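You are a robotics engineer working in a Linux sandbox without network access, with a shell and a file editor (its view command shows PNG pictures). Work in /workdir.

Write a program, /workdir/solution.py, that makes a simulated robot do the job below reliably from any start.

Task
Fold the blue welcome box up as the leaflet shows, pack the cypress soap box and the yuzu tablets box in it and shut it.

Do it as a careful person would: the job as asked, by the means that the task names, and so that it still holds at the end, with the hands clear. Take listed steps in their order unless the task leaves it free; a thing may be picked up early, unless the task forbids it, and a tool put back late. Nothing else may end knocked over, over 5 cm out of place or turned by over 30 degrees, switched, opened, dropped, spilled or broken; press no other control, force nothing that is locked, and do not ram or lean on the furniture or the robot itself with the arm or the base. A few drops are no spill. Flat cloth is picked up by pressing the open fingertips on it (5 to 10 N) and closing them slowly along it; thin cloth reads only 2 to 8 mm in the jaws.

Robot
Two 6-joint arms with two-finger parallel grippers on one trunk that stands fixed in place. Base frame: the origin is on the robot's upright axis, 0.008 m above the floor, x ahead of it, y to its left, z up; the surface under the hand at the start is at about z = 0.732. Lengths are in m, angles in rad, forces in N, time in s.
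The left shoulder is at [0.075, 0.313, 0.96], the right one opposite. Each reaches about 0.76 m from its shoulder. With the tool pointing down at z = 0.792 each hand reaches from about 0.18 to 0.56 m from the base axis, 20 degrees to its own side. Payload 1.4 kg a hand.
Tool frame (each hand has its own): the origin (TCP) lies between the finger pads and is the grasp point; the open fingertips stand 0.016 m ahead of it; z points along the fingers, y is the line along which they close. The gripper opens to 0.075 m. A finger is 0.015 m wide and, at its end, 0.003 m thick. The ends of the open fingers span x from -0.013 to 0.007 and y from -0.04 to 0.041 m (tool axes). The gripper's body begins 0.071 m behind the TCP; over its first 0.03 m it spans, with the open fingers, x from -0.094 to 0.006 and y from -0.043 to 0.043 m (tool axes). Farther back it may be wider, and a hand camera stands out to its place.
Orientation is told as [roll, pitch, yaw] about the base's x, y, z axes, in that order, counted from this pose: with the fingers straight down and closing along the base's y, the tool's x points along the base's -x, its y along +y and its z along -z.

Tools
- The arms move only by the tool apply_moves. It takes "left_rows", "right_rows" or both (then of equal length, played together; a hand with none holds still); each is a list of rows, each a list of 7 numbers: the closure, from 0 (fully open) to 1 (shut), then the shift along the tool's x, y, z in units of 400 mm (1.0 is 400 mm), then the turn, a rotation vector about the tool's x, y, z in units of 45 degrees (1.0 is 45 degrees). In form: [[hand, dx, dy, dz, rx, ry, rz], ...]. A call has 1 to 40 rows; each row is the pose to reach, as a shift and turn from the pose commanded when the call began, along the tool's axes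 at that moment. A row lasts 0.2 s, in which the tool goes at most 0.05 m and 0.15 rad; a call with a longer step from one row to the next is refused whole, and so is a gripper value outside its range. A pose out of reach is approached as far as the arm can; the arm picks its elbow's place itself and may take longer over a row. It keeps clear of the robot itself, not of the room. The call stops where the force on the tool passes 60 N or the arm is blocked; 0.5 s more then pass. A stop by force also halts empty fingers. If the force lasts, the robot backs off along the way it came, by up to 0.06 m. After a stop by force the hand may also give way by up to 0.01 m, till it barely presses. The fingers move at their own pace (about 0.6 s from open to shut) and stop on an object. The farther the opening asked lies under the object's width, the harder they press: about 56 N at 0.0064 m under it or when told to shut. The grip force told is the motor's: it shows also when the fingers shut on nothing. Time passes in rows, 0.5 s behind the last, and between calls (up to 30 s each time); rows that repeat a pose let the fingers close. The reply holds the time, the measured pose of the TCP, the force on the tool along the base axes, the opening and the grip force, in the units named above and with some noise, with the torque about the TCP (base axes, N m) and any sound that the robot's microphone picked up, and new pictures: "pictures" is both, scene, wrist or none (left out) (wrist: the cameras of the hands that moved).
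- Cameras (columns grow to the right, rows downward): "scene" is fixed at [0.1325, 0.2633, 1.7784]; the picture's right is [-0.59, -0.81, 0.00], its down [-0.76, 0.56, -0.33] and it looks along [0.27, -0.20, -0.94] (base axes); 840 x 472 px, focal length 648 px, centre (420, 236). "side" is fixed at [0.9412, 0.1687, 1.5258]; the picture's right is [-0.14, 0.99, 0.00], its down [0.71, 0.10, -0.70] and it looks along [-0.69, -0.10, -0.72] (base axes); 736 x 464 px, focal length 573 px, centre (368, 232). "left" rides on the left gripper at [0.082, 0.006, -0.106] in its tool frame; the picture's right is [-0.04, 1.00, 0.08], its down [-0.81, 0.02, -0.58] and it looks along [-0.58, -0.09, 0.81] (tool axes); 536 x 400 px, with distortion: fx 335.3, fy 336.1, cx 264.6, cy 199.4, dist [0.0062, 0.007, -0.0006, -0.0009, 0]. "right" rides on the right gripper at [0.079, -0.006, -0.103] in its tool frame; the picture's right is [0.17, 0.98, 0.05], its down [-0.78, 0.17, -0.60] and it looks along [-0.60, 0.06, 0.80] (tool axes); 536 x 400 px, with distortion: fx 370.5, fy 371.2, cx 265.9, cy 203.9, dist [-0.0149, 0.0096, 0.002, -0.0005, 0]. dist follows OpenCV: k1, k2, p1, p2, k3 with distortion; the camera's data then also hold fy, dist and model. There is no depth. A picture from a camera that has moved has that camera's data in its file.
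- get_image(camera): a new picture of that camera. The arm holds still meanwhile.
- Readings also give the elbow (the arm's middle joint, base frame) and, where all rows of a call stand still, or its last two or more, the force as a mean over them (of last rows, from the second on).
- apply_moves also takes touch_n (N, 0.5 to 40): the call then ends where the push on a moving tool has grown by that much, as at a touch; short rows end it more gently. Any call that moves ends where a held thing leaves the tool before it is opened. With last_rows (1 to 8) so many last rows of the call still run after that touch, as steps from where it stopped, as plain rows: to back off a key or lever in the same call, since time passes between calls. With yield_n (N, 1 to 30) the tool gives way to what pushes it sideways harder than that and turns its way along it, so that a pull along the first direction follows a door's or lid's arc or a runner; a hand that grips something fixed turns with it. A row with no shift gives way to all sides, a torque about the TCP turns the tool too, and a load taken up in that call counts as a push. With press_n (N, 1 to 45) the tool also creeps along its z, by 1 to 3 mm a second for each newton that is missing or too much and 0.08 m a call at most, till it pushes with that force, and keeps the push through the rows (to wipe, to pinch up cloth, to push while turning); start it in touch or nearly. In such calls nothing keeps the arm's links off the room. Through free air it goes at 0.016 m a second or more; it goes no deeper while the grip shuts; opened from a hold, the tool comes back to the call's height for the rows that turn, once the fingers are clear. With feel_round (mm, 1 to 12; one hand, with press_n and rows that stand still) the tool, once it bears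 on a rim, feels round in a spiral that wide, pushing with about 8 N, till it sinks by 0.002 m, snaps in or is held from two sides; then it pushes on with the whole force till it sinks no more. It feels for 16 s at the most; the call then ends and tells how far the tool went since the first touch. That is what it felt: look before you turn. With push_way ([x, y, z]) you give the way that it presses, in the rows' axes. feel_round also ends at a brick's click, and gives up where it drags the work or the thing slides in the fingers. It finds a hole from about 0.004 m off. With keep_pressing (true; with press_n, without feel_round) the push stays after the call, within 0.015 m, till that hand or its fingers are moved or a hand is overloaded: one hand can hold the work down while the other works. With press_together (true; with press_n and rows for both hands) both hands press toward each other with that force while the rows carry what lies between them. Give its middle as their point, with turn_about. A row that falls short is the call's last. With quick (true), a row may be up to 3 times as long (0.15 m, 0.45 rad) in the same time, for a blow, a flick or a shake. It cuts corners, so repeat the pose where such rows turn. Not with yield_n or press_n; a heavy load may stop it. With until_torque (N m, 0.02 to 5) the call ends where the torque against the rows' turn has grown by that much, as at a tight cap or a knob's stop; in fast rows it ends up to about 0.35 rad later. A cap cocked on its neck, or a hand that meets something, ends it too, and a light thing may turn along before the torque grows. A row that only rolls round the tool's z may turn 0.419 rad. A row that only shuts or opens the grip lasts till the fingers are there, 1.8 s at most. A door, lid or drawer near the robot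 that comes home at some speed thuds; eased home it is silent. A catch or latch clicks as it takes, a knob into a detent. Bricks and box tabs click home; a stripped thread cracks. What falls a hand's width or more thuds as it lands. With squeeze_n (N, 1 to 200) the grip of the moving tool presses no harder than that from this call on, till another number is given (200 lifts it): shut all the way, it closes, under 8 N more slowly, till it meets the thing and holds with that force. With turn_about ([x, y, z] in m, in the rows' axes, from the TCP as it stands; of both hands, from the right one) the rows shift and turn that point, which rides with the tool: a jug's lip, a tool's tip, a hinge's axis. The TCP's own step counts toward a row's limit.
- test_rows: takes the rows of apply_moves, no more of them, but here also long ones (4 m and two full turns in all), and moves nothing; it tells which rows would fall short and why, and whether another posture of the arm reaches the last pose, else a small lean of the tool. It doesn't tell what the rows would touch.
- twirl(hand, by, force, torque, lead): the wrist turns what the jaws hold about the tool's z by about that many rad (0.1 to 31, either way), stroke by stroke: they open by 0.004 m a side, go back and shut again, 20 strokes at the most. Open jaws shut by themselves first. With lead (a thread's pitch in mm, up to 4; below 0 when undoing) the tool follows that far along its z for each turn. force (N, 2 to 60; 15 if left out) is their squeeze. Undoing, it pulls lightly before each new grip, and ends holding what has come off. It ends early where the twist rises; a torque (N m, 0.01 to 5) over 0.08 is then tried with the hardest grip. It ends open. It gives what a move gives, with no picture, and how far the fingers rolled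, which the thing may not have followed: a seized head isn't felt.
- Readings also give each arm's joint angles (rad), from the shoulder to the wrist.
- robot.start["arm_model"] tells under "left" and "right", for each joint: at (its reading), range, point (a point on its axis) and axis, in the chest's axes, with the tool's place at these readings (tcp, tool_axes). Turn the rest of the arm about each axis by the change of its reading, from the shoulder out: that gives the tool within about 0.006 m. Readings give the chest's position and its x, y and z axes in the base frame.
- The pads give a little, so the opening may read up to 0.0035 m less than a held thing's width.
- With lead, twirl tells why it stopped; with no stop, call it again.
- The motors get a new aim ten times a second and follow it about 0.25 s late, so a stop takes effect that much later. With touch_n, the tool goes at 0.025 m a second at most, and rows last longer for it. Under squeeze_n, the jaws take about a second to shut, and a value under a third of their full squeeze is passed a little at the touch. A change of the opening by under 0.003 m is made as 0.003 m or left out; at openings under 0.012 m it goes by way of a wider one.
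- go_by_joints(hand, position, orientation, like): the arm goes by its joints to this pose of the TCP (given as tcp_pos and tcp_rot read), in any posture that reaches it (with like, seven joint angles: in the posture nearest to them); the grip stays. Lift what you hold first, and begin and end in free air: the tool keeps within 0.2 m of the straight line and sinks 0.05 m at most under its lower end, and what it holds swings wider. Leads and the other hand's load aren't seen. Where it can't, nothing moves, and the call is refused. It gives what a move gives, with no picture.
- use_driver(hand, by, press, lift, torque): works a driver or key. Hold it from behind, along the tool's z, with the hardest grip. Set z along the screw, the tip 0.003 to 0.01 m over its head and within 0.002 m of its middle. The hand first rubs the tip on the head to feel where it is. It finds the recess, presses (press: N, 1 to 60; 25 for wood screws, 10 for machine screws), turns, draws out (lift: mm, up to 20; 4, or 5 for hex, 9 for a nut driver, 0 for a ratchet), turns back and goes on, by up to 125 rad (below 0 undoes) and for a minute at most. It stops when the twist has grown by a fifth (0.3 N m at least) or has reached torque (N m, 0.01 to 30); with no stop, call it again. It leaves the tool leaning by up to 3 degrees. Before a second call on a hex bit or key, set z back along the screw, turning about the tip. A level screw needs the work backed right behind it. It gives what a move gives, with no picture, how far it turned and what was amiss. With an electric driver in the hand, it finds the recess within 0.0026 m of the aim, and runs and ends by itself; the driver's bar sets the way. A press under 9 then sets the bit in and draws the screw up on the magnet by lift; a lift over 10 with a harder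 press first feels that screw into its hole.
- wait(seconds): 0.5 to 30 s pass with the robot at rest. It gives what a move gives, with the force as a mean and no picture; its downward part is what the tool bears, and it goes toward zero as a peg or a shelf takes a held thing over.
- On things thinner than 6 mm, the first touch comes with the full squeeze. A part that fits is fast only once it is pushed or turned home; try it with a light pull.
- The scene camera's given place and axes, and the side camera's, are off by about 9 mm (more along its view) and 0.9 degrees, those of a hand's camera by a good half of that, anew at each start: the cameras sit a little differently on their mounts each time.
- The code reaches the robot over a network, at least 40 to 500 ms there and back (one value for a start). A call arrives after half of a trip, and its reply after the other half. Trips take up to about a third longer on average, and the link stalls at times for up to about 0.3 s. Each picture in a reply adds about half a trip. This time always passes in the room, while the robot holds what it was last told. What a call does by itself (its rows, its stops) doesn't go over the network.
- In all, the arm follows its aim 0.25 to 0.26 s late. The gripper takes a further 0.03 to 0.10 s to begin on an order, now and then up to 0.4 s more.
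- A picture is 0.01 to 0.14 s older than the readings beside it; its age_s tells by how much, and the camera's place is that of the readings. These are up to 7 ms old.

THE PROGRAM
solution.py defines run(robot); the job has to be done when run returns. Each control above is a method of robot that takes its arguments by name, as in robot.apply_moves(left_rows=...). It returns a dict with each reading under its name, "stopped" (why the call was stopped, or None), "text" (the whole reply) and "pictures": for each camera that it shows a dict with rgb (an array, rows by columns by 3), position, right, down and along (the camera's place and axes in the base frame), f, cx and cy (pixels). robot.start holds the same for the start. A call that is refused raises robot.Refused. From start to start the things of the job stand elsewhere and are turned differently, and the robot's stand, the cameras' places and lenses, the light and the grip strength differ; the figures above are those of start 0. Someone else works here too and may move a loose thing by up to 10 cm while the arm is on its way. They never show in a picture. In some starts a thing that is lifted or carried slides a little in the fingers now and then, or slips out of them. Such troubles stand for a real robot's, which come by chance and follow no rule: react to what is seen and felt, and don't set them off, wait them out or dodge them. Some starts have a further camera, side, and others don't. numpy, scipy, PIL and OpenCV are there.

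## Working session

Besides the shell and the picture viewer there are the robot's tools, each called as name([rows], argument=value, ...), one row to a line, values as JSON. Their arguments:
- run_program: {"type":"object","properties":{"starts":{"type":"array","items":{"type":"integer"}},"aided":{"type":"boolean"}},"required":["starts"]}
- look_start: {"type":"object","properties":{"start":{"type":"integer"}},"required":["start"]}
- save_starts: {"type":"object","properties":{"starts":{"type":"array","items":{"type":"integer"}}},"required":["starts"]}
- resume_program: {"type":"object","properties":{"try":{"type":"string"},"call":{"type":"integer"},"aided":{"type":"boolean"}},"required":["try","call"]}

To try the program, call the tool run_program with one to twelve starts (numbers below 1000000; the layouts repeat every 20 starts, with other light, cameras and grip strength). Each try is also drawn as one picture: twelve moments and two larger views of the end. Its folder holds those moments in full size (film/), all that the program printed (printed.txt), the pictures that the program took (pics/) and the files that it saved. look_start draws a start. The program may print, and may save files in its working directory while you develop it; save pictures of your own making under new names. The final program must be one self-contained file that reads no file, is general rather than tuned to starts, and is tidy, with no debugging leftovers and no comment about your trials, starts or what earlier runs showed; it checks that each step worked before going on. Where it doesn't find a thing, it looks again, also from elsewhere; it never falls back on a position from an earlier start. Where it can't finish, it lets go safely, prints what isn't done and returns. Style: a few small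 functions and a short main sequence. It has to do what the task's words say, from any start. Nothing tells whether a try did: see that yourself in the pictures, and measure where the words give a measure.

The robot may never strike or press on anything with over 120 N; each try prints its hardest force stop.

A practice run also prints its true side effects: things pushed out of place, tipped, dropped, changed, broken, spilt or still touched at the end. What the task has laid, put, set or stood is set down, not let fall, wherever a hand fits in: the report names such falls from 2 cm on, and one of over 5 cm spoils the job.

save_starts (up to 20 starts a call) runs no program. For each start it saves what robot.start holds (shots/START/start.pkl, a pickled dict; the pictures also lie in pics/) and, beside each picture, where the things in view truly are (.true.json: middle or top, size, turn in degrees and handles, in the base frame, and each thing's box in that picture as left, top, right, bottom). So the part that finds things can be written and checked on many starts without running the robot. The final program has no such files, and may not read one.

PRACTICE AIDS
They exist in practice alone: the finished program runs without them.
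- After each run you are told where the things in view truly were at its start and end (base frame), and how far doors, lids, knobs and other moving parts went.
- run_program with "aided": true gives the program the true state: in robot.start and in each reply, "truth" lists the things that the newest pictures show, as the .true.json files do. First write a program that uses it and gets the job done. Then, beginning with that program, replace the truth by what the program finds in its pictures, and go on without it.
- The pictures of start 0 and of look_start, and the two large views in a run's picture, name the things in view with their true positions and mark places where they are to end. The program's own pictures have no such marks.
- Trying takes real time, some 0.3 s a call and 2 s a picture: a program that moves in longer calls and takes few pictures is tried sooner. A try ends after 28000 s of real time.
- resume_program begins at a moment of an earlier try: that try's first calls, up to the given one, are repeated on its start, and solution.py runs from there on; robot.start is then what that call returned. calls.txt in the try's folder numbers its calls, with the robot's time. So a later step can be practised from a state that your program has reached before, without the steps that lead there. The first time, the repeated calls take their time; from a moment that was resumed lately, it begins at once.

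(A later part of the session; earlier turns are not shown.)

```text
truly, at the end (base frame, m): blue welcome box middle [0.383, -0.018, 0.746], turned -87.0 degrees; cypress soap box middle [0.396, -0.015, 0.757], turned -86.0 degrees; blue welcome box inside top [0.387, -0.017, 0.747], turned -87.0 degrees; yuzu tablets box middle [0.394, -0.02, 0.774], turned 93.0 degrees; blue welcome box right wall top middle [0.389, -0.108, 0.804], turned to 92.7 degrees (shut 90.0, open 0.0); blue welcome box right outer wall middle [0.389, -0.111, 0.775], turned to 89.5 degrees (shut 90.0, open 0.0); blue welcome box left wall top middle [0.378, 0.072, 0.804], turned to 94.5 degrees (shut 90.0, open 0.0); blue welcome box right inner wall middle [0.389, -0.104, 0.776], turned to 86.6 degrees (shut 90.0, open 0.0); blue welcome box right lid wing middle [0.389, -0.098, 0.781], turned to 92.9 degrees (shut 90.0, open 0.0); blue welcome box left front ear middle [0.349, 0.071, 0.774], turned to 89.4 degrees (shut 90.0, open 0.0); blue welcome box left outer wall middle [0.378, 0.076, 0.775], turned to 89.5 degrees (shut 90.0, open 0.0); blue welcome box left inner wall middle [0.378, 0.069, 0.775], turned to 84.8 degrees (shut 90.0, open 0.0); blue welcome box left lid wing middle [0.38, 0.064, 0.781], turned to 91.8 degrees (shut 90.0, open 0.0); blue welcome box left back ear middle [0.407, 0.074, 0.773], turned to 89.5 degrees (shut 90.0, open 0.0); blue welcome box front wall middle [0.332, -0.021, 0.775], turned to 89.3 degrees (shut 90.0, open 0.0); blue welcome box tuck flap middle [0.335, -0.021, 0.774], turned to 88.1 degrees (shut 90.0, open 0.0)
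truly, parts that move: blue welcome box left front ear turns from 90 (shut) to 0 (open) degrees: -0 at the start, -9.6 to 155.3 on the way, 89.4 at the end; blue welcome box left wall top turns from 90 (shut) to 0 (open) degrees: -0 at the start, -0 to 99.7 on the way, 94.5 at the end; blue welcome box left inner wall turns from 90 (shut) to 0 (open) degrees: -0 at the start, -0 to 111.5 on the way, 84.8 at the end; blue welcome box left outer wall turns from 90 (shut) to 0 (open) degrees: -0 at the start, -0 to 90.5 on the way, 89.5 at the end; blue welcome box front wall turns from 90 (shut) to 0 (open) degrees: 0 at the start, 0 to 142 on the way, 89.3 at the end; blue welcome box left back ear turns from 90 (shut) to 0 (open) degrees: 0 at the start, -5.2 to 148.5 on the way, 89.5 at the end; blue welcome box back wall turns from 90 (shut) to 0 (open) degrees: -0 at the start, -0 to 139.1 on the way, 91 at the end; blue welcome box right front ear turns from 90 (shut) to 0 (open) degrees: -0 at the start, -9.6 to 153 on the way, 89.4 at the end
DONE 2490 s

start 104: the program ran to its end; ended at 1091 s after 547 calls; force stops 0; side effects: none; picture: runs/125_start104/film.png
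truly, at the start (base frame, m): blue welcome box middle [0.308, -0.063, 0.748], turned -111.0 degrees; cypress soap box middle [0.447, -0.425, 0.757], turned -121.0 degrees; blue welcome box inside top [0.312, -0.065, 0.75], turned -111.0 degrees; yuzu tablets box middle [0.563, 0.277, 0.754], turned -95.0 degrees; blue welcome box left wall top middle [0.362, 0.082, 0.748], turned to -0.0 degrees (shut 90.0, open 0.0); blue welcome box left outer wall middle [0.351, 0.051, 0.748], turned to -0.0 degrees (shut 90.0, open 0.0); blue welcome box left inner wall middle [0.373, 0.111, 0.748], turned to -0.0 degrees (shut 90.0, open 0.0); blue welcome box left front ear middle [0.273, 0.07, 0.748], turned to -0.0 degrees (shut 90.0, open 0.0); blue welcome box left back ear middle [0.421, 0.014, 0.748], turned to 0.0 degrees (shut 90.0, open 0.0); blue welcome box front wall middle [0.233, -0.035, 0.748], turned to 0.0 degrees (shut 90.0, open 0.0); blue welcome box back wall middle [0.383, -0.092, 0.748], turned to -0.0 degrees (shut 90.0, open 0.0); blue welcome box left lid wing middle [0.494, -0.023, 0.748], turned to 0.0 degrees (shut 90.0, open 0.0); blue welcome box right inner wall middle [0.242, -0.238, 0.748], turned to -0.0 degrees (shut 90.0, open 0.0); blue welcome box lid middle [0.457, -0.119, 0.748], turned to -0.0 degrees (shut 90.0, open 0.0); blue welcome box right front ear middle [0.194, -0.141, 0.748], turned to -0.0 degrees (shut 90.0, open 0.0); blue welcome box right outer wall middle [0.265, -0.178, 0.748], turned to -0.0 degrees (shut 90.0, open 0.0)
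truly, at the end (base frame, m): blue welcome box middle [0.389, -0.012, 0.748], turned -93.0 degrees; cypress soap box middle [0.4, -0.011, 0.76], turned -92.0 degrees; blue welcome box inside top [0.393, -0.012, 0.75], turned -93.0 degrees; yuzu tablets box middle [0.402, -0.016, 0.777], turned 88.0 degrees; blue welcome box right wall top middle [0.385, -0.102, 0.806], turned to 92.8 degrees (shut 90.0, open 0.0); blue welcome box right front ear middle [0.356, -0.101, 0.776], turned to 89.4 degrees (shut 90.0, open 0.0); blue welcome box left wall top middle [0.393, 0.078, 0.806], turned to 94.1 degrees (shut 90.0, open 0.0); blue welcome box left front ear middle [0.363, 0.079, 0.776], turned to 89.4 degrees (shut 90.0, open 0.0); blue welcome box right outer wall middle [0.385, -0.105, 0.778], turned to 89.5 degrees (shut 90.0, open 0.0); blue welcome box right lid wing middle [0.386, -0.094, 0.783], turned to 90.3 degrees (shut 90.0, open 0.0); blue welcome box right inner wall middle [0.385, -0.098, 0.778], turned to 86.5 degrees (shut 90.0, open 0.0); blue welcome box left outer wall middle [0.393, 0.082, 0.778], turned to 89.5 degrees (shut 90.0, open 0.0); blue welcome box left inner wall middle [0.393, 0.074, 0.778], turned to 85.1 degrees (shut 90.0, open 0.0); blue welcome box left lid wing middle [0.393, 0.069, 0.783], turned to 92.9 degrees (shut 90.0, open 0.0); blue welcome box right back ear middle [0.413, -0.103, 0.776], turned to 89.5 degrees (shut 90.0, open 0.0); blue welcome box left back ear middle [0.421, 0.077, 0.776], turned to 89.5 degrees (shut 90.0, open 0.0)
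truly, parts that move: blue welcome box left wall top turns from 90 (shut) to 0 (open) degrees: -0 at the start, -0 to 99.3 on the way, 94.1 at the end; blue welcome box left outer wall turns from 90 (shut) to 0 (open) degrees: -0 at the start, -0 to 90.5 on the way, 89.5 at the end; blue welcome box left inner wall turns from 90 (shut) to 0 (open) degrees: -0 at the start, -0 to 110.6 on the way, 85.1 at the end; blue welcome box left front ear turns from 90 (shut) to 0 (open) degrees: -0 at the start, -8.3 to 149.4 on the way, 89.4 at the end; blue welcome box left back ear turns from 90 (shut) to 0 (open) degrees: 0 at the start, -9.4 to 146.6 on the way, 89.5 at the end; blue welcome box front wall turns from 90 (shut) to 0 (open) degrees: 0 at the start, 0 to 141.2 on the way, 89.3 at the end; blue welcome box back wall turns from 90 (shut) to 0 (open) degrees: -0 at the start, -0 to 141.7 on the way, 91.1 at the end; blue welcome box left lid wing turns from 90 (shut) to 0 (open) degrees: 0 at the start, 0 to 162.4 on the way, 92.9 at the end
DONE 2016 s

start 303: the program ran to its end; ended at 1236 s after 596 calls; force stops 0; side effects: none; picture: runs/125_start303/film.png
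truly, at the start (base frame, m): blue welcome box middle [0.312, 0.087, 0.739], turned -86.0 degrees; cypress soap box middle [0.396, -0.213, 0.747], turned 151.0 degrees; blue welcome box inside top [0.316, 0.087, 0.74], turned -86.0 degrees; yuzu tablets box middle [0.488, 0.367, 0.745], turned -16.0 degrees; blue welcome box right front ear middle [0.241, -0.031, 0.739], turned to -0.0 degrees (shut 90.0, open 0.0); blue welcome box right outer wall middle [0.32, -0.036, 0.739], turned to -0.0 degrees (shut 90.0, open 0.0); blue welcome box right wall top middle [0.322, -0.068, 0.739], turned to -0.0 degrees (shut 90.0, open 0.0); blue welcome box right inner wall middle [0.324, -0.099, 0.739], turned to -0.0 degrees (shut 90.0, open 0.0); blue welcome box front wall middle [0.232, 0.081, 0.739], turned to 0.0 degrees (shut 90.0, open 0.0); blue welcome box right back ear middle [0.398, -0.021, 0.739], turned to 0.0 degrees (shut 90.0, open 0.0); blue welcome box back wall middle [0.393, 0.092, 0.739], turned to -0.0 degrees (shut 90.0, open 0.0); blue welcome box right lid wing middle [0.478, -0.006, 0.739], turned to 0.0 degrees (shut 90.0, open 0.0); blue welcome box left front ear middle [0.226, 0.194, 0.739], turned to -0.0 degrees (shut 90.0, open 0.0); blue welcome box lid middle [0.471, 0.097, 0.739], turned to -0.0 degrees (shut 90.0, open 0.0); blue welcome box left outer wall middle [0.305, 0.209, 0.739], turned to -0.0 degrees (shut 90.0, open 0.0); blue welcome box left back ear middle [0.384, 0.204, 0.739], turned to 0.0 degrees (shut 90.0, open 0.0)
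truly, at the end (base frame, m): blue welcome box middle [0.383, -0.006, 0.739], turned -90.0 degrees; cypress soap box middle [0.393, -0.006, 0.75], turned -88.0 degrees; blue welcome box inside top [0.387, -0.006, 0.74], turned -90.0 degrees; yuzu tablets box middle [0.392, -0.009, 0.767], turned -90.0 degrees; blue welcome box right wall top middle [0.382, -0.096, 0.796], turned to 92.6 degrees (shut 90.0, open 0.0); blue welcome box left wall top middle [0.383, 0.085, 0.796], turned to 94.2 degrees (shut 90.0, open 0.0); blue welcome box right front ear middle [0.353, -0.096, 0.766], turned to 89.4 degrees (shut 90.0, open 0.0); blue welcome box left front ear middle [0.354, 0.085, 0.766], turned to 89.4 degrees (shut 90.0, open 0.0); blue welcome box right outer wall middle [0.382, -0.099, 0.768], turned to 89.5 degrees (shut 90.0, open 0.0); blue welcome box right lid wing middle [0.384, -0.088, 0.773], turned to 88.9 degrees (shut 90.0, open 0.0); blue welcome box right inner wall middle [0.382, -0.092, 0.768], turned to 86.7 degrees (shut 90.0, open 0.0); blue welcome box left outer wall middle [0.383, 0.088, 0.768], turned to 89.5 degrees (shut 90.0, open 0.0); blue welcome box left inner wall middle [0.383, 0.081, 0.768], turned to 85.0 degrees (shut 90.0, open 0.0); blue welcome box left lid wing middle [0.384, 0.075, 0.773], turned to 92.5 degrees (shut 90.0, open 0.0); blue welcome box right back ear middle [0.411, -0.096, 0.766], turned to 89.5 degrees (shut 90.0, open 0.0); blue welcome box left back ear middle [0.412, 0.084, 0.766], turned to 89.5 degrees (shut 90.0, open 0.0)
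truly, parts that move: blue welcome box right front ear turns from 90 (shut) to 0 (open) degrees: -0 at the start, -6.7 to 153.5 on the way, 89.4 at the end; blue welcome box right outer wall turns from 90 (shut) to 0 (open) degrees: -0 at the start, -0 to 90.4 on the way, 89.5 at the end; blue welcome box right wall top turns from 90 (shut) to 0 (open) degrees: -0 at the start, -0.5 to 99 on the way, 92.6 at the end; blue welcome box right inner wall turns from 90 (shut) to 0 (open) degrees: -0 at the start, -0.1 to 111.1 on the way, 86.7 at the end; blue welcome box front wall turns from 90 (shut) to 0 (open) degrees: 0 at the start, 0 to 140.9 on the way, 89.3 at the end; blue welcome box right back ear turns from 90 (shut) to 0 (open) degrees: 0 at the start, -4.9 to 151 on the way, 89.5 at the end; blue welcome box back wall turns from 90 (shut) to 0 (open) degrees: -0 at the start, -0 to 139.1 on the way, 91 at the end; blue welcome box right lid wing turns from 90 (shut) to 0 (open) degrees: 0 at the start, -0.2 to 157.4 on the way, 88.9 at the end
DONE 2234 s

start 308: the program ran to its end; ended at 1194 s after 563 calls; force stops 0; side effects: none; picture: runs/125_start308/film.png
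truly, at the start (base frame, m): blue welcome box middle [0.337, 0.084, 0.74], turned -122.0 degrees; cypress soap box middle [0.466, -0.296, 0.747], turned -92.0 degrees; blue welcome box inside top [0.34, 0.082, 0.742], turned -122.0 degrees; yuzu tablets box middle [0.549, 0.358, 0.747], turned -83.0 degrees; blue welcome box right back ear middle [0.345, -0.054, 0.74], turned to 0.0 degrees (shut 90.0, open 0.0); blue welcome box right wall top middle [0.255, -0.048, 0.74], turned to -0.0 degrees (shut 90.0, open 0.0); blue welcome box right inner wall middle [0.238, -0.074, 0.74], turned to -0.0 degrees (shut 90.0, open 0.0); blue welcome box right outer wall middle [0.272, -0.02, 0.74], turned to -0.0 degrees (shut 90.0, open 0.0); blue welcome box right lid wing middle [0.418, -0.088, 0.74], turned to 0.0 degrees (shut 90.0, open 0.0); blue welcome box right front ear middle [0.21, 0.03, 0.74], turned to -0.0 degrees (shut 90.0, open 0.0); blue welcome box back wall middle [0.405, 0.041, 0.74], turned to -0.0 degrees (shut 90.0, open 0.0); blue welcome box lid middle [0.472, -0.001, 0.74], turned to -0.0 degrees (shut 90.0, open 0.0); blue welcome box front wall middle [0.269, 0.126, 0.74], turned to 0.0 degrees (shut 90.0, open 0.0); blue welcome box tuck flap middle [0.536, -0.041, 0.74], turned to -0.0 degrees (shut 90.0, open 0.0); blue welcome box left back ear middle [0.464, 0.137, 0.74], turned to 0.0 degrees (shut 90.0, open 0.0); blue welcome box left lid wing middle [0.527, 0.087, 0.74], turned to 0.0 degrees (shut 90.0, open 0.0)
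truly, at the end (base frame, m): blue welcome box middle [0.37, -0.004, 0.74], turned -94.0 degrees; cypress soap box middle [0.383, -0.015, 0.75], turned -94.0 degrees; blue welcome box right wall top middle [0.364, -0.094, 0.798], turned to 92.5 degrees (shut 90.0, open 0.0); blue welcome box left wall top middle [0.377, 0.086, 0.798], turned to 94.0 degrees (shut 90.0, open 0.0); blue welcome box right outer wall middle [0.364, -0.097, 0.769], turned to 89.5 degrees (shut 90.0, open 0.0); blue welcome box right lid wing middle [0.364, -0.085, 0.779], turned to 91.4 degrees (shut 90.0, open 0.0); blue welcome box left front ear middle [0.348, 0.088, 0.768], turned to 89.4 degrees (shut 90.0, open 0.0); blue welcome box right inner wall middle [0.364, -0.09, 0.77], turned to 86.8 degrees (shut 90.0, open 0.0); blue welcome box left outer wall middle [0.377, 0.089, 0.769], turned to 89.5 degrees (shut 90.0, open 0.0); blue welcome box left lid wing middle [0.376, 0.078, 0.779], turned to 88.8 degrees (shut 90.0, open 0.0); blue welcome box left inner wall middle [0.377, 0.082, 0.769], turned to 85.3 degrees (shut 90.0, open 0.0); blue welcome box left back ear middle [0.405, 0.084, 0.767], turned to 89.5 degrees (shut 90.0, open 0.0); blue welcome box lid middle [0.371, -0.004, 0.8], turned to 86.5 degrees (shut 90.0, open 0.0); blue welcome box tuck flap middle [0.322, 0.0, 0.777], turned to 92.9 degrees (shut 90.0, open 0.0); blue welcome box front wall middle [0.319, 0.0, 0.769], turned to 89.2 degrees (shut 90.0, open 0.0); blue welcome box back wall middle [0.421, -0.008, 0.769], turned to 91.0 degrees (shut 90.0, open 0.0)
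truly, parts that move: blue welcome box right back ear turns from 90 (shut) to 0 (open) degrees: 0 at the start, -11.8 to 147.8 on the way, 89.4 at the end; blue welcome box right wall top turns from 90 (shut) to 0 (open) degrees: -0 at the start, -0.5 to 99 on the way, 92.5 at the end; blue welcome box right inner wall turns from 90 (shut) to 0 (open) degrees: -0 at the start, -0 to 111.4 on the way, 86.8 at the end; blue welcome box right outer wall turns from 90 (shut) to 0 (open) degrees: -0 at the start, -0.6 to 90.4 on the way, 89.5 at the end; blue welcome box right lid wing turns from 90 (shut) to 0 (open) degrees: 0 at the start, 0 to 159.3 on the way, 91.4 at the end; blue welcome box right front ear turns from 90 (shut) to 0 (open) degrees: -0 at the start, -16.8 to 155.1 on the way, 89.4 at the end; blue welcome box back wall turns from 90 (shut) to 0 (open) degrees: -0 at the start, -0 to 142.9 on the way, 91 at the end; blue welcome box lid turns from 90 (shut) to 0 (open) degrees: -0 at the start, -8.4 to 91.4 on the way, 86.5 at the end
DONE 2200 s

start 301: the program ran to its end; ended at 1505 s after 675 calls; force stops 0; side effects: none; picture: runs/125_start301/film.png
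truly, at the start (base frame, m): blue welcome box middle [0.379, -0.088, 0.733], turned -105.0 degrees; cypress soap box middle [0.518, -0.433, 0.742], turned 79.0 degrees; blue welcome box inside top [0.382, -0.089, 0.735], turned -105.0 degrees; yuzu tablets box middle [0.606, 0.207, 0.741], turned -7.0 degrees; blue welcome box right inner wall middle [0.33, -0.267, 0.733], turned to -0.0 degrees (shut 90.0, open 0.0); blue welcome box right wall top middle [0.338, -0.237, 0.733], turned to -0.0 degrees (shut 90.0, open 0.0); blue welcome box right outer wall middle [0.346, -0.206, 0.733], turned to -0.0 degrees (shut 90.0, open 0.0); blue welcome box right front ear middle [0.273, -0.175, 0.733], turned to -0.0 degrees (shut 90.0, open 0.0); blue pyjama top middle [0.74, 0.499, 0.766], its own corners (two of the hem, then the upper outer ends) [[0.758, 0.399, 0.735], [0.774, 0.49, 0.733], [0.821, 0.557, 0.736], [0.641, 0.479, 0.733]], the middle of its top edge [0.713, 0.599, 0.743], 23% lying open; blue welcome box right back ear middle [0.425, -0.217, 0.733], turned to 0.0 degrees (shut 90.0, open 0.0); blue welcome box left inner wall middle [0.427, 0.092, 0.733], turned to -0.0 degrees (shut 90.0, open 0.0)
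truly, at the end (base frame, m): blue welcome box middle [0.379, -0.006, 0.733], turned -94.0 degrees; cypress soap box middle [0.391, -0.006, 0.745], turned 86.0 degrees; blue welcome box inside top [0.383, -0.007, 0.735], turned -94.0 degrees; yuzu tablets box middle [0.388, -0.007, 0.763], turned -95.0 degrees; blue welcome box right wall top middle [0.373, -0.097, 0.791], turned to 92.2 degrees (shut 90.0, open 0.0); blue welcome box right front ear middle [0.344, -0.095, 0.761], turned to 89.4 degrees (shut 90.0, open 0.0); blue welcome box left wall top middle [0.385, 0.084, 0.791], turned to 94.3 degrees (shut 90.0, open 0.0); blue welcome box right outer wall middle [0.373, -0.1, 0.763], turned to 89.5 degrees (shut 90.0, open 0.0); blue welcome box left front ear middle [0.355, 0.085, 0.761], turned to 89.4 degrees (shut 90.0, open 0.0); blue welcome box right inner wall middle [0.373, -0.093, 0.763], turned to 87.1 degrees (shut 90.0, open 0.0); blue welcome box right lid wing middle [0.375, -0.088, 0.768], turned to 92.2 degrees (shut 90.0, open 0.0); blue welcome box left outer wall middle [0.385, 0.087, 0.763], turned to 89.5 degrees (shut 90.0, open 0.0); blue welcome box left inner wall middle [0.384, 0.08, 0.763], turned to 85.0 degrees (shut 90.0, open 0.0); blue welcome box left lid wing middle [0.385, 0.075, 0.768], turned to 92.0 degrees (shut 90.0, open 0.0); blue welcome box right back ear middle [0.401, -0.098, 0.761], turned to 89.5 degrees (shut 90.0, open 0.0); blue welcome box left back ear middle [0.413, 0.082, 0.761], turned to 89.5 degrees (shut 90.0, open 0.0)
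truly, parts that move: blue welcome box right inner wall turns from 90 (shut) to 0 (open) degrees: -0 at the start, -0 to 110.7 on the way, 87.1 at the end; blue welcome box right wall top turns from 90 (shut) to 0 (open) degrees: -0 at the start, -0.5 to 99.4 on the way, 92.2 at the end; blue welcome box right outer wall turns from 90 (shut) to 0 (open) degrees: -0 at the start, -0.6 to 90.4 on the way, 89.5 at the end; blue welcome box right front ear turns from 90 (shut) to 0 (open) degrees: -0 at the start, -26.5 to 152 on the way, 89.4 at the end; blue welcome box right back ear turns from 90 (shut) to 0 (open) degrees: 0 at the start, -25.9 to 151.1 on the way, 89.5 at the end; blue welcome box left inner wall turns from 90 (shut) to 0 (open) degrees: -0 at the start, -0 to 109.5 on the way, 85 at the end; blue welcome box left wall top turns from 90 (shut) to 0 (open) degrees: -0 at the start, -0.1 to 99.7 on the way, 94.3 at the end; blue welcome box left outer wall turns from 90 (shut) to 0 (open) degrees: -0 at the start, -0 to 90.5 on the way, 89.5 at the end
DONE 2497 s

start 362: the program ran to its end; ended at 1239 s after 628 calls; force stops 0; side effects: none; picture: runs/125_start362/film.png
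truly, at the start (base frame, m): blue welcome box middle [0.424, -0.014, 0.733], turned -55.0 degrees; cypress soap box middle [0.575, -0.233, 0.741], turned -16.0 degrees; blue welcome box inside top [0.428, -0.012, 0.735], turned -55.0 degrees; yuzu tablets box middle [0.501, 0.308, 0.739], turned 144.0 degrees; blue welcome box right front ear middle [0.423, -0.151, 0.733], turned to -0.0 degrees (shut 90.0, open 0.0); blue welcome box left inner wall middle [0.318, 0.139, 0.733], turned to -0.0 degrees (shut 90.0, open 0.0); blue welcome box left wall top middle [0.336, 0.114, 0.733], turned to -0.0 degrees (shut 90.0, open 0.0); blue welcome box left outer wall middle [0.355, 0.087, 0.733], turned to -0.0 degrees (shut 90.0, open 0.0); blue welcome box right outer wall middle [0.494, -0.115, 0.733], turned to -0.0 degrees (shut 90.0, open 0.0); blue welcome box right wall top middle [0.512, -0.141, 0.733], turned to -0.0 degrees (shut 90.0, open 0.0); blue welcome box left front ear middle [0.295, 0.034, 0.733], turned to -0.0 degrees (shut 90.0, open 0.0); blue welcome box front wall middle [0.358, -0.059, 0.733], turned to 0.0 degrees (shut 90.0, open 0.0); blue welcome box right inner wall middle [0.53, -0.167, 0.733], turned to -0.0 degrees (shut 90.0, open 0.0); blue welcome box left back ear middle [0.425, 0.124, 0.733], turned to 0.0 degrees (shut 90.0, open 0.0); blue welcome box right back ear middle [0.553, -0.061, 0.733], turned to 0.0 degrees (shut 90.0, open 0.0); blue welcome box left lid wing middle [0.497, 0.162, 0.733], turned to 0.0 degrees (shut 90.0, open 0.0)
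truly, at the end (base frame, m): blue welcome box middle [0.367, -0.002, 0.733], turned -85.0 degrees; cypress soap box middle [0.377, -0.001, 0.744], turned 96.0 degrees; blue welcome box inside top [0.371, -0.002, 0.735], turned -85.0 degrees; yuzu tablets box middle [0.377, -0.005, 0.761], turned 94.0 degrees; blue welcome box left wall top middle [0.359, 0.088, 0.791], turned to 93.8 degrees (shut 90.0, open 0.0); blue welcome box right wall top middle [0.374, -0.092, 0.791], turned to 93.5 degrees (shut 90.0, open 0.0); blue welcome box right front ear middle [0.345, -0.095, 0.761], turned to 89.4 degrees (shut 90.0, open 0.0); blue welcome box left front ear middle [0.33, 0.085, 0.761], turned to 89.4 degrees (shut 90.0, open 0.0); blue welcome box left outer wall middle [0.359, 0.091, 0.762], turned to 89.5 degrees (shut 90.0, open 0.0); blue welcome box right outer wall middle [0.375, -0.095, 0.762], turned to 89.5 degrees (shut 90.0, open 0.0); blue welcome box left inner wall middle [0.36, 0.084, 0.763], turned to 85.5 degrees (shut 90.0, open 0.0); blue welcome box left lid wing middle [0.361, 0.079, 0.768], turned to 91.5 degrees (shut 90.0, open 0.0); blue welcome box right lid wing middle [0.375, -0.084, 0.768], turned to 90.1 degrees (shut 90.0, open 0.0); blue welcome box right inner wall middle [0.374, -0.088, 0.763], turned to 85.8 degrees (shut 90.0, open 0.0); blue welcome box left back ear middle [0.388, 0.09, 0.76], turned to 89.4 degrees (shut 90.0, open 0.0); blue welcome box right back ear middle [0.403, -0.09, 0.76], turned to 89.5 degrees (shut 90.0, open 0.0)
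truly, parts that move: blue welcome box right front ear turns from 90 (shut) to 0 (open) degrees: -0 at the start, -21.3 to 151.4 on the way, 89.4 at the end; blue welcome box left inner wall turns from 90 (shut) to 0 (open) degrees: -0 at the start, -0 to 108.6 on the way, 85.5 at the end; blue welcome box left wall top turns from 90 (shut) to 0 (open) degrees: -0 at the start, -0 to 99.5 on the way, 93.8 at the end; blue welcome box left outer wall turns from 90 (shut) to 0 (open) degrees: -0 at the start, -0 to 90.5 on the way, 89.5 at the end; blue welcome box right outer wall turns from 90 (shut) to 0 (open) degrees: -0 at the start, -0 to 90.3 on the way, 89.5 at the end; blue welcome box right wall top turns from 90 (shut) to 0 (open) degrees: -0 at the start, -0.6 to 99 on the way, 93.5 at the end; blue welcome box left front ear turns from 90 (shut) to 0 (open) degrees: -0 at the start, -21.3 to 151.3 on the way, 89.4 at the end; blue welcome box front wall turns from 90 (shut) to 0 (open) degrees: 0 at the start, 0 to 146.4 on the way, 89.3 at the end
DONE 2181 s

start 400: the program ran to its end; ended at 2462 s after 1087 calls; force stops 0; side effects: none; picture: runs/125_start400/film.png
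truly, at the start (base frame, m): blue welcome box middle [0.265, -0.015, 0.734], turned -92.0 degrees; cypress soap box middle [0.455, -0.228, 0.741], turned -89.0 degrees; blue welcome box inside top [0.269, -0.015, 0.735], turned -92.0 degrees; yuzu tablets box middle [0.445, 0.401, 0.741], turned -53.0 degrees; blue welcome box right back ear middle [0.341, -0.13, 0.734], turned to 0.0 degrees (shut 90.0, open 0.0); blue welcome box back wall middle [0.346, -0.017, 0.734], turned to -0.0 degrees (shut 90.0, open 0.0); blue welcome box right outer wall middle [0.262, -0.138, 0.734], turned to -0.0 degrees (shut 90.0, open 0.0); blue welcome box left back ear middle [0.348, 0.095, 0.734], turned to 0.0 degrees (shut 90.0, open 0.0); blue welcome box right wall top middle [0.261, -0.17, 0.734], turned to -0.0 degrees (shut 90.0, open 0.0); blue welcome box right lid wing middle [0.422, -0.123, 0.734], turned to 0.0 degrees (shut 90.0, open 0.0); blue welcome box left inner wall middle [0.271, 0.171, 0.734], turned to -0.0 degrees (shut 90.0, open 0.0); blue welcome box left lid wing middle [0.428, 0.083, 0.734], turned to 0.0 degrees (shut 90.0, open 0.0); blue welcome box left wall top middle [0.27, 0.14, 0.734], turned to -0.0 degrees (shut 90.0, open 0.0); blue welcome box lid middle [0.425, -0.02, 0.734], turned to -0.0 degrees (shut 90.0, open 0.0); blue welcome box right inner wall middle [0.26, -0.201, 0.734], turned to -0.0 degrees (shut 90.0, open 0.0); blue welcome box right front ear middle [0.183, -0.125, 0.734], turned to -0.0 degrees (shut 90.0, open 0.0)
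truly, at the end (base frame, m): blue welcome box middle [0.386, 0.003, 0.734], turned -89.0 degrees; cypress soap box middle [0.396, 0.004, 0.744], turned 91.0 degrees; blue welcome box inside top [0.39, 0.004, 0.735], turned -89.0 degrees; yuzu tablets box middle [0.395, -0.001, 0.761], turned -90.0 degrees; blue welcome box left wall top middle [0.384, 0.094, 0.791], turned to 94.4 degrees (shut 90.0, open 0.0); blue welcome box right wall top middle [0.389, -0.087, 0.791], turned to 93.7 degrees (shut 90.0, open 0.0); blue welcome box left front ear middle [0.355, 0.093, 0.762], turned to 89.4 degrees (shut 90.0, open 0.0); blue welcome box left lid wing middle [0.383, 0.085, 0.777], turned to 92.0 degrees (shut 90.0, open 0.0); blue welcome box left outer wall middle [0.384, 0.097, 0.763], turned to 89.5 degrees (shut 90.0, open 0.0); blue welcome box right lid wing middle [0.387, -0.077, 0.777], turned to 93.3 degrees (shut 90.0, open 0.0); blue welcome box right outer wall middle [0.389, -0.09, 0.763], turned to 89.5 degrees (shut 90.0, open 0.0); blue welcome box left inner wall middle [0.384, 0.09, 0.763], turned to 84.9 degrees (shut 90.0, open 0.0); blue welcome box right inner wall middle [0.388, -0.083, 0.763], turned to 85.6 degrees (shut 90.0, open 0.0); blue welcome box left back ear middle [0.413, 0.094, 0.761], turned to 89.5 degrees (shut 90.0, open 0.0); blue welcome box right back ear middle [0.417, -0.086, 0.761], turned to 89.5 degrees (shut 90.0, open 0.0); blue welcome box tuck flap middle [0.338, 0.002, 0.778], turned to 96.0 degrees (shut 90.0, open 0.0)
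truly, parts that move: blue welcome box right back ear turns from 90 (shut) to 0 (open) degrees: 0 at the start, -2 to 151.7 on the way, 89.5 at the end; blue welcome box back wall turns from 90 (shut) to 0 (open) degrees: -0 at the start, -0 to 136.9 on the way, 90.8 at the end; blue welcome box right outer wall turns from 90 (shut) to 0 (open) degrees: -0 at the start, -2.5 to 90.5 on the way, 89.5 at the end; blue welcome box left back ear turns from 90 (shut) to 0 (open) degrees: 0 at the start, -2 to 149.1 on the way, 89.5 at the end; blue welcome box right wall top turns from 90 (shut) to 0 (open) degrees: -0 at the start, -0.5 to 99 on the way, 93.7 at the end; blue welcome box right lid wing turns from 90 (shut) to 0 (open) degrees: 0 at the start, -0.5 to 161.8 on the way, 93.3 at the end; blue welcome box left inner wall turns from 90 (shut) to 0 (open) degrees: -0 at the start, -0 to 104.2 on the way, 84.9 at the end; blue welcome box left lid wing turns from 90 (shut) to 0 (open) degrees: 0 at the start, -0.5 to 159.4 on the way, 92 at the end
DONE 3758 s

start 410: the program ran to its end; ended at 1359 s after 623 calls; force stops 0; side effects: none; picture: runs/125_start410/film.png
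truly, at the start (base frame, m): blue welcome box middle [0.394, 0.13, 0.739], turned -95.0 degrees; cypress soap box middle [0.581, -0.092, 0.746], turned 88.0 degrees; blue welcome box inside top [0.398, 0.13, 0.74], turned -95.0 degrees; yuzu tablets box middle [0.56, 0.368, 0.745], turned 99.0 degrees; blue welcome box left inner wall middle [0.411, 0.316, 0.739], turned to -0.0 degrees (shut 90.0, open 0.0); blue welcome box left wall top middle [0.408, 0.284, 0.739], turned to -0.0 degrees (shut 90.0, open 0.0); blue welcome box left front ear middle [0.326, 0.249, 0.739], turned to -0.0 degrees (shut 90.0, open 0.0); blue welcome box left outer wall middle [0.405, 0.252, 0.739], turned to -0.0 degrees (shut 90.0, open 0.0); blue pyjama top middle [0.609, 0.72, 0.771], its own corners (two of the hem, then the upper outer ends) [[0.647, 0.626, 0.741], [0.645, 0.718, 0.739], [0.676, 0.793, 0.741], [0.516, 0.679, 0.738]], the middle of its top edge [0.563, 0.812, 0.748], 23% lying open; blue welcome box right inner wall middle [0.377, -0.055, 0.739], turned to -0.0 degrees (shut 90.0, open 0.0)
truly, at the end (base frame, m): blue welcome box middle [0.38, 0.034, 0.739], turned -93.0 degrees; cypress soap box middle [0.392, 0.034, 0.749], turned 87.0 degrees; blue welcome box inside top [0.384, 0.033, 0.74], turned -93.0 degrees; yuzu tablets box middle [0.392, 0.032, 0.765], turned 86.0 degrees; blue welcome box left wall top middle [0.385, 0.124, 0.797], turned to 94.4 degrees (shut 90.0, open 0.0); blue welcome box left front ear middle [0.356, 0.125, 0.767], turned to 89.4 degrees (shut 90.0, open 0.0); blue welcome box left outer wall middle [0.385, 0.127, 0.768], turned to 89.5 degrees (shut 90.0, open 0.0); blue welcome box left lid wing middle [0.386,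 0.115, 0.774], turned to 91.3 degrees (shut 90.0, open 0.0); blue welcome box left inner wall middle [0.385, 0.12, 0.768], turned to 84.9 degrees (shut 90.0, open 0.0); blue welcome box right wall top middle [0.375, -0.056, 0.797], turned to 92.5 degrees (shut 90.0, open 0.0); blue welcome box right front ear middle [0.346, -0.055, 0.767], turned to 89.4 degrees (shut 90.0, open 0.0); blue welcome box left back ear middle [0.413, 0.122, 0.766], turned to 89.5 degrees (shut 90.0, open 0.0); blue welcome box right outer wall middle [0.375, -0.06, 0.768], turned to 89.5 degrees (shut 90.0, open 0.0); blue welcome box right inner wall middle [0.375, -0.053, 0.768], turned to 86.8 degrees (shut 90.0, open 0.0); blue welcome box right lid wing middle [0.377, -0.047, 0.774], turned to 92.5 degrees (shut 90.0, open 0.0); blue welcome box right back ear middle [0.403, -0.058, 0.766], turned to 89.5 degrees (shut 90.0, open 0.0)
truly, parts that move: blue welcome box left inner wall turns from 90 (shut) to 0 (open) degrees: -0 at the start, -0 to 109.9 on the way, 84.9 at the end; blue welcome box left wall top turns from 90 (shut) to 0 (open) degrees: -0 at the start, -0 to 99.7 on the way, 94.4 at the end; blue welcome box left front ear turns from 90 (shut) to 0 (open) degrees: -0 at the start, -29.1 to 147 on the way, 89.4 at the end; blue welcome box left outer wall turns from 90 (shut) to 0 (open) degrees: -0 at the start, -0 to 90.4 on the way, 89.5 at the end; blue welcome box right inner wall turns from 90 (shut) to 0 (open) degrees: -0 at the start, -0.3 to 109 on the way, 86.8 at the end; blue welcome box front wall turns from 90 (shut) to 0 (open) degrees: 0 at the start, 0 to 149 on the way, 89.3 at the end; blue welcome box left back ear turns from 90 (shut) to 0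 (open) degrees: 0 at the start, -19.3 to 150.4 on the way, 89.5 at the end; blue welcome box back wall turns from 90 (shut) to 0 (open) degrees: -0 at the start, -0 to 144.9 on the way, 91.1 at the end
DONE 2226 s

start 4: the program ran to its end; ended at 1083 s after 519 calls; force stops 0; side effects: none; picture: runs/125_start4/film.png
truly, at the start (base frame, m): blue welcome box middle [0.308, -0.063, 0.748], turned -111.0 degrees; cypress soap box middle [0.447, -0.425, 0.757], turned -121.0 degrees; blue welcome box inside top [0.312, -0.065, 0.75], turned -111.0 degrees; yuzu tablets box middle [0.563, 0.277, 0.754], turned -95.0 degrees; blue welcome box right outer wall middle [0.265, -0.178, 0.748], turned to -0.0 degrees (shut 90.0, open 0.0); blue welcome box right back ear middle [0.342, -0.196, 0.748], turned to 0.0 degrees (shut 90.0, open 0.0); blue welcome box right wall top middle [0.253, -0.208, 0.748], turned to -0.0 degrees (shut 90.0, open 0.0); blue welcome box right inner wall middle [0.242, -0.238, 0.748], turned to -0.0 degrees (shut 90.0, open 0.0); blue welcome box right front ear middle [0.194, -0.141, 0.748], turned to -0.0 degrees (shut 90.0, open 0.0); blue welcome box back wall middle [0.383, -0.092, 0.748], turned to -0.0 degrees (shut 90.0, open 0.0); blue welcome box right lid wing middle [0.421, -0.216, 0.748], turned to 0.0 degrees (shut 90.0, open 0.0); blue welcome box front wall middle [0.233, -0.035, 0.748], turned to 0.0 degrees (shut 90.0, open 0.0); blue welcome box lid middle [0.457, -0.119, 0.748], turned to -0.0 degrees (shut 90.0, open 0.0); blue welcome box left back ear middle [0.421, 0.014, 0.748], turned to 0.0 degrees (shut 90.0, open 0.0); blue welcome box left outer wall middle [0.351, 0.051,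 0.748], turned to -0.0 degrees (shut 90.0, open 0.0); blue welcome box tuck flap middle [0.528, -0.146, 0.748], turned to -0.0 degrees (shut 90.0, open 0.0)
truly, at the end (base frame, m): blue welcome box middle [0.379, -0.005, 0.748], turned -89.0 degrees; cypress soap box middle [0.391, -0.006, 0.76], turned -89.0 degrees; blue welcome box inside top [0.383, -0.005, 0.75], turned -89.0 degrees; yuzu tablets box middle [0.395, -0.013, 0.777], turned 91.0 degrees; blue welcome box left wall top middle [0.378, 0.085, 0.806], turned to 94.3 degrees (shut 90.0, open 0.0); blue welcome box right wall top middle [0.381, -0.095, 0.806], turned to 91.6 degrees (shut 90.0, open 0.0); blue welcome box left front ear middle [0.348, 0.084, 0.776], turned to 89.4 degrees (shut 90.0, open 0.0); blue welcome box right front ear middle [0.352, -0.096, 0.776], turned to 89.4 degrees (shut 90.0, open 0.0); blue welcome box left outer wall middle [0.378, 0.088, 0.778], turned to 89.5 degrees (shut 90.0, open 0.0); blue welcome box right outer wall middle [0.381, -0.099, 0.778], turned to 89.5 degrees (shut 90.0, open 0.0); blue welcome box left inner wall middle [0.378, 0.081, 0.778], turned to 85.0 degrees (shut 90.0, open 0.0); blue welcome box left lid wing middle [0.379, 0.076, 0.783], turned to 92.5 degrees (shut 90.0, open 0.0); blue welcome box right inner wall middle [0.381, -0.092, 0.778], turned to 87.6 degrees (shut 90.0, open 0.0); blue welcome box right lid wing middle [0.382, -0.087, 0.783], turned to 91.6 degrees (shut 90.0, open 0.0); blue welcome box left back ear middle [0.406, 0.086, 0.776], turned to 89.5 degrees (shut 90.0, open 0.0); blue welcome box right back ear middle [0.41, -0.095, 0.776], turned to 89.4 degrees (shut 90.0, open 0.0)
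truly, parts that move: blue welcome box right outer wall turns from 90 (shut) to 0 (open) degrees: -0 at the start, -0 to 90.4 on the way, 89.5 at the end; blue welcome box right back ear turns from 90 (shut) to 0 (open) degrees: 0 at the start, -23.1 to 149.4 on the way, 89.4 at the end; blue welcome box right wall top turns from 90 (shut) to 0 (open) degrees: -0 at the start, -0.6 to 99 on the way, 91.6 at the end; blue welcome box right inner wall turns from 90 (shut) to 0 (open) degrees: -0 at the start, -0 to 111.2 on the way, 87.6 at the end; blue welcome box right front ear turns from 90 (shut) to 0 (open) degrees: -0 at the start, -23.2 to 149.1 on the way, 89.4 at the end; blue welcome box back wall turns from 90 (shut) to 0 (open) degrees: -0 at the start, -0 to 146.2 on the way, 91.1 at the end; blue welcome box right lid wing turns from 90 (shut) to 0 (open) degrees: 0 at the start, 0 to 159.2 on the way, 91.6 at the end; blue welcome box front wall turns from 90 (shut) to 0 (open) degrees: 0 at the start, 0 to 146.5 on the way, 89.3 at the end
DONE 1957 s

start 218: the program ran to its end; ended at 1128 s after 534 calls; force stops 0; side effects: none; picture: runs/125_start218/film.png
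truly, at the start (base frame, m): blue welcome box middle [0.359, -0.02, 0.742], turned -105.0 degrees; cypress soap box middle [0.588, -0.226, 0.75], turned 120.0 degrees; blue welcome box inside top [0.363, -0.021, 0.744], turned -105.0 degrees; yuzu tablets box middle [0.354, 0.377, 0.749], turned 50.0 degrees; blue welcome box left front ear middle [0.312, 0.109, 0.742], turned to -0.0 degrees (shut 90.0, open 0.0); blue welcome box left outer wall middle [0.391, 0.099, 0.742], turned to -0.0 degrees (shut 90.0, open 0.0); blue welcome box left wall top middle [0.4, 0.13, 0.742], turned to -0.0 degrees (shut 90.0, open 0.0); blue welcome box left inner wall middle [0.408, 0.16, 0.742], turned to -0.0 degrees (shut 90.0, open 0.0); blue welcome box front wall middle [0.282, 0.001, 0.742], turned to 0.0 degrees (shut 90.0, open 0.0); blue welcome box left back ear middle [0.465, 0.068, 0.742], turned to 0.0 degrees (shut 90.0, open 0.0); blue welcome box back wall middle [0.437, -0.04, 0.742], turned to -0.0 degrees (shut 90.0, open 0.0); blue welcome box right front ear middle [0.254, -0.108, 0.742], turned to -0.0 degrees (shut 90.0, open 0.0); blue welcome box left lid wing middle [0.54, 0.039, 0.742], turned to 0.0 degrees (shut 90.0, open 0.0); blue welcome box right outer wall middle [0.328, -0.138, 0.742], turned to -0.0 degrees (shut 90.0, open 0.0); blue welcome box lid middle [0.513, -0.061, 0.742], turned to -0.0 degrees (shut 90.0, open 0.0); blue welcome box right inner wall middle [0.311, -0.2, 0.742], turned to -0.0 degrees (shut 90.0, open 0.0)
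truly, at the end (base frame, m): blue welcome box middle [0.377, 0.01, 0.742], turned -92.0 degrees; cypress soap box middle [0.385, 0.008, 0.753], turned -89.0 degrees; blue welcome box inside top [0.381, 0.01, 0.744], turned -92.0 degrees; yuzu tablets box middle [0.386, 0.005, 0.77], turned -93.0 degrees; blue welcome box right wall top middle [0.374, -0.08, 0.8], turned to 93.0 degrees (shut 90.0, open 0.0); blue welcome box left wall top middle [0.38, 0.1, 0.8], turned to 94.1 degrees (shut 90.0, open 0.0); blue welcome box left front ear middle [0.35, 0.101, 0.77], turned to 89.4 degrees (shut 90.0, open 0.0); blue welcome box right outer wall middle [0.374, -0.084, 0.772], turned to 89.5 degrees (shut 90.0, open 0.0); blue welcome box right inner wall middle [0.374, -0.076, 0.772], turned to 86.3 degrees (shut 90.0, open 0.0); blue welcome box right lid wing middle [0.375, -0.072, 0.777], turned to 91.5 degrees (shut 90.0, open 0.0); blue welcome box left outer wall middle [0.38, 0.103, 0.772], turned to 89.5 degrees (shut 90.0, open 0.0); blue welcome box left inner wall middle [0.38, 0.096, 0.772], turned to 85.1 degrees (shut 90.0, open 0.0); blue welcome box left lid wing middle [0.38, 0.091, 0.777], turned to 92.1 degrees (shut 90.0, open 0.0); blue welcome box right back ear middle [0.402, -0.081, 0.769], turned to 89.5 degrees (shut 90.0, open 0.0); blue welcome box left back ear middle [0.408, 0.099, 0.769], turned to 89.5 degrees (shut 90.0, open 0.0); blue welcome box lid middle [0.377, 0.01, 0.798], turned to 91.3 degrees (shut 90.0, open 0.0)
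truly, parts that move: blue welcome box left front ear turns from 90 (shut) to 0 (open) degrees: -0 at the start, -20.6 to 150.7 on the way, 89.4 at the end; blue welcome box left outer wall turns from 90 (shut) to 0 (open) degrees: -0 at the start, -0 to 90.4 on the way, 89.5 at the end; blue welcome box left wall top turns from 90 (shut) to 0 (open) degrees: -0 at the start, -0 to 99.6 on the way, 94.1 at the end; blue welcome box left inner wall turns from 90 (shut) to 0 (open) degrees: -0 at the start, -0 to 109.7 on the way, 85.1 at the end; blue welcome box front wall turns from 90 (shut) to 0 (open) degrees: 0 at the start, 0 to 145.6 on the way, 89.2 at the end; blue welcome box left back ear turns from 90 (shut) to 0 (open) degrees: 0 at the start, -23.4 to 147.6 on the way, 89.5 at the end; blue welcome box back wall turns from 90 (shut) to 0 (open) degrees: -0 at the start, -0.1 to 146.4 on the way, 91.2 at the end; blue welcome box right front ear turns from 90 (shut) to 0 (open) degrees: -0 at the start, -20.6 to 150.8 on the way, 89.4 at the end
DONE 2031 s
```

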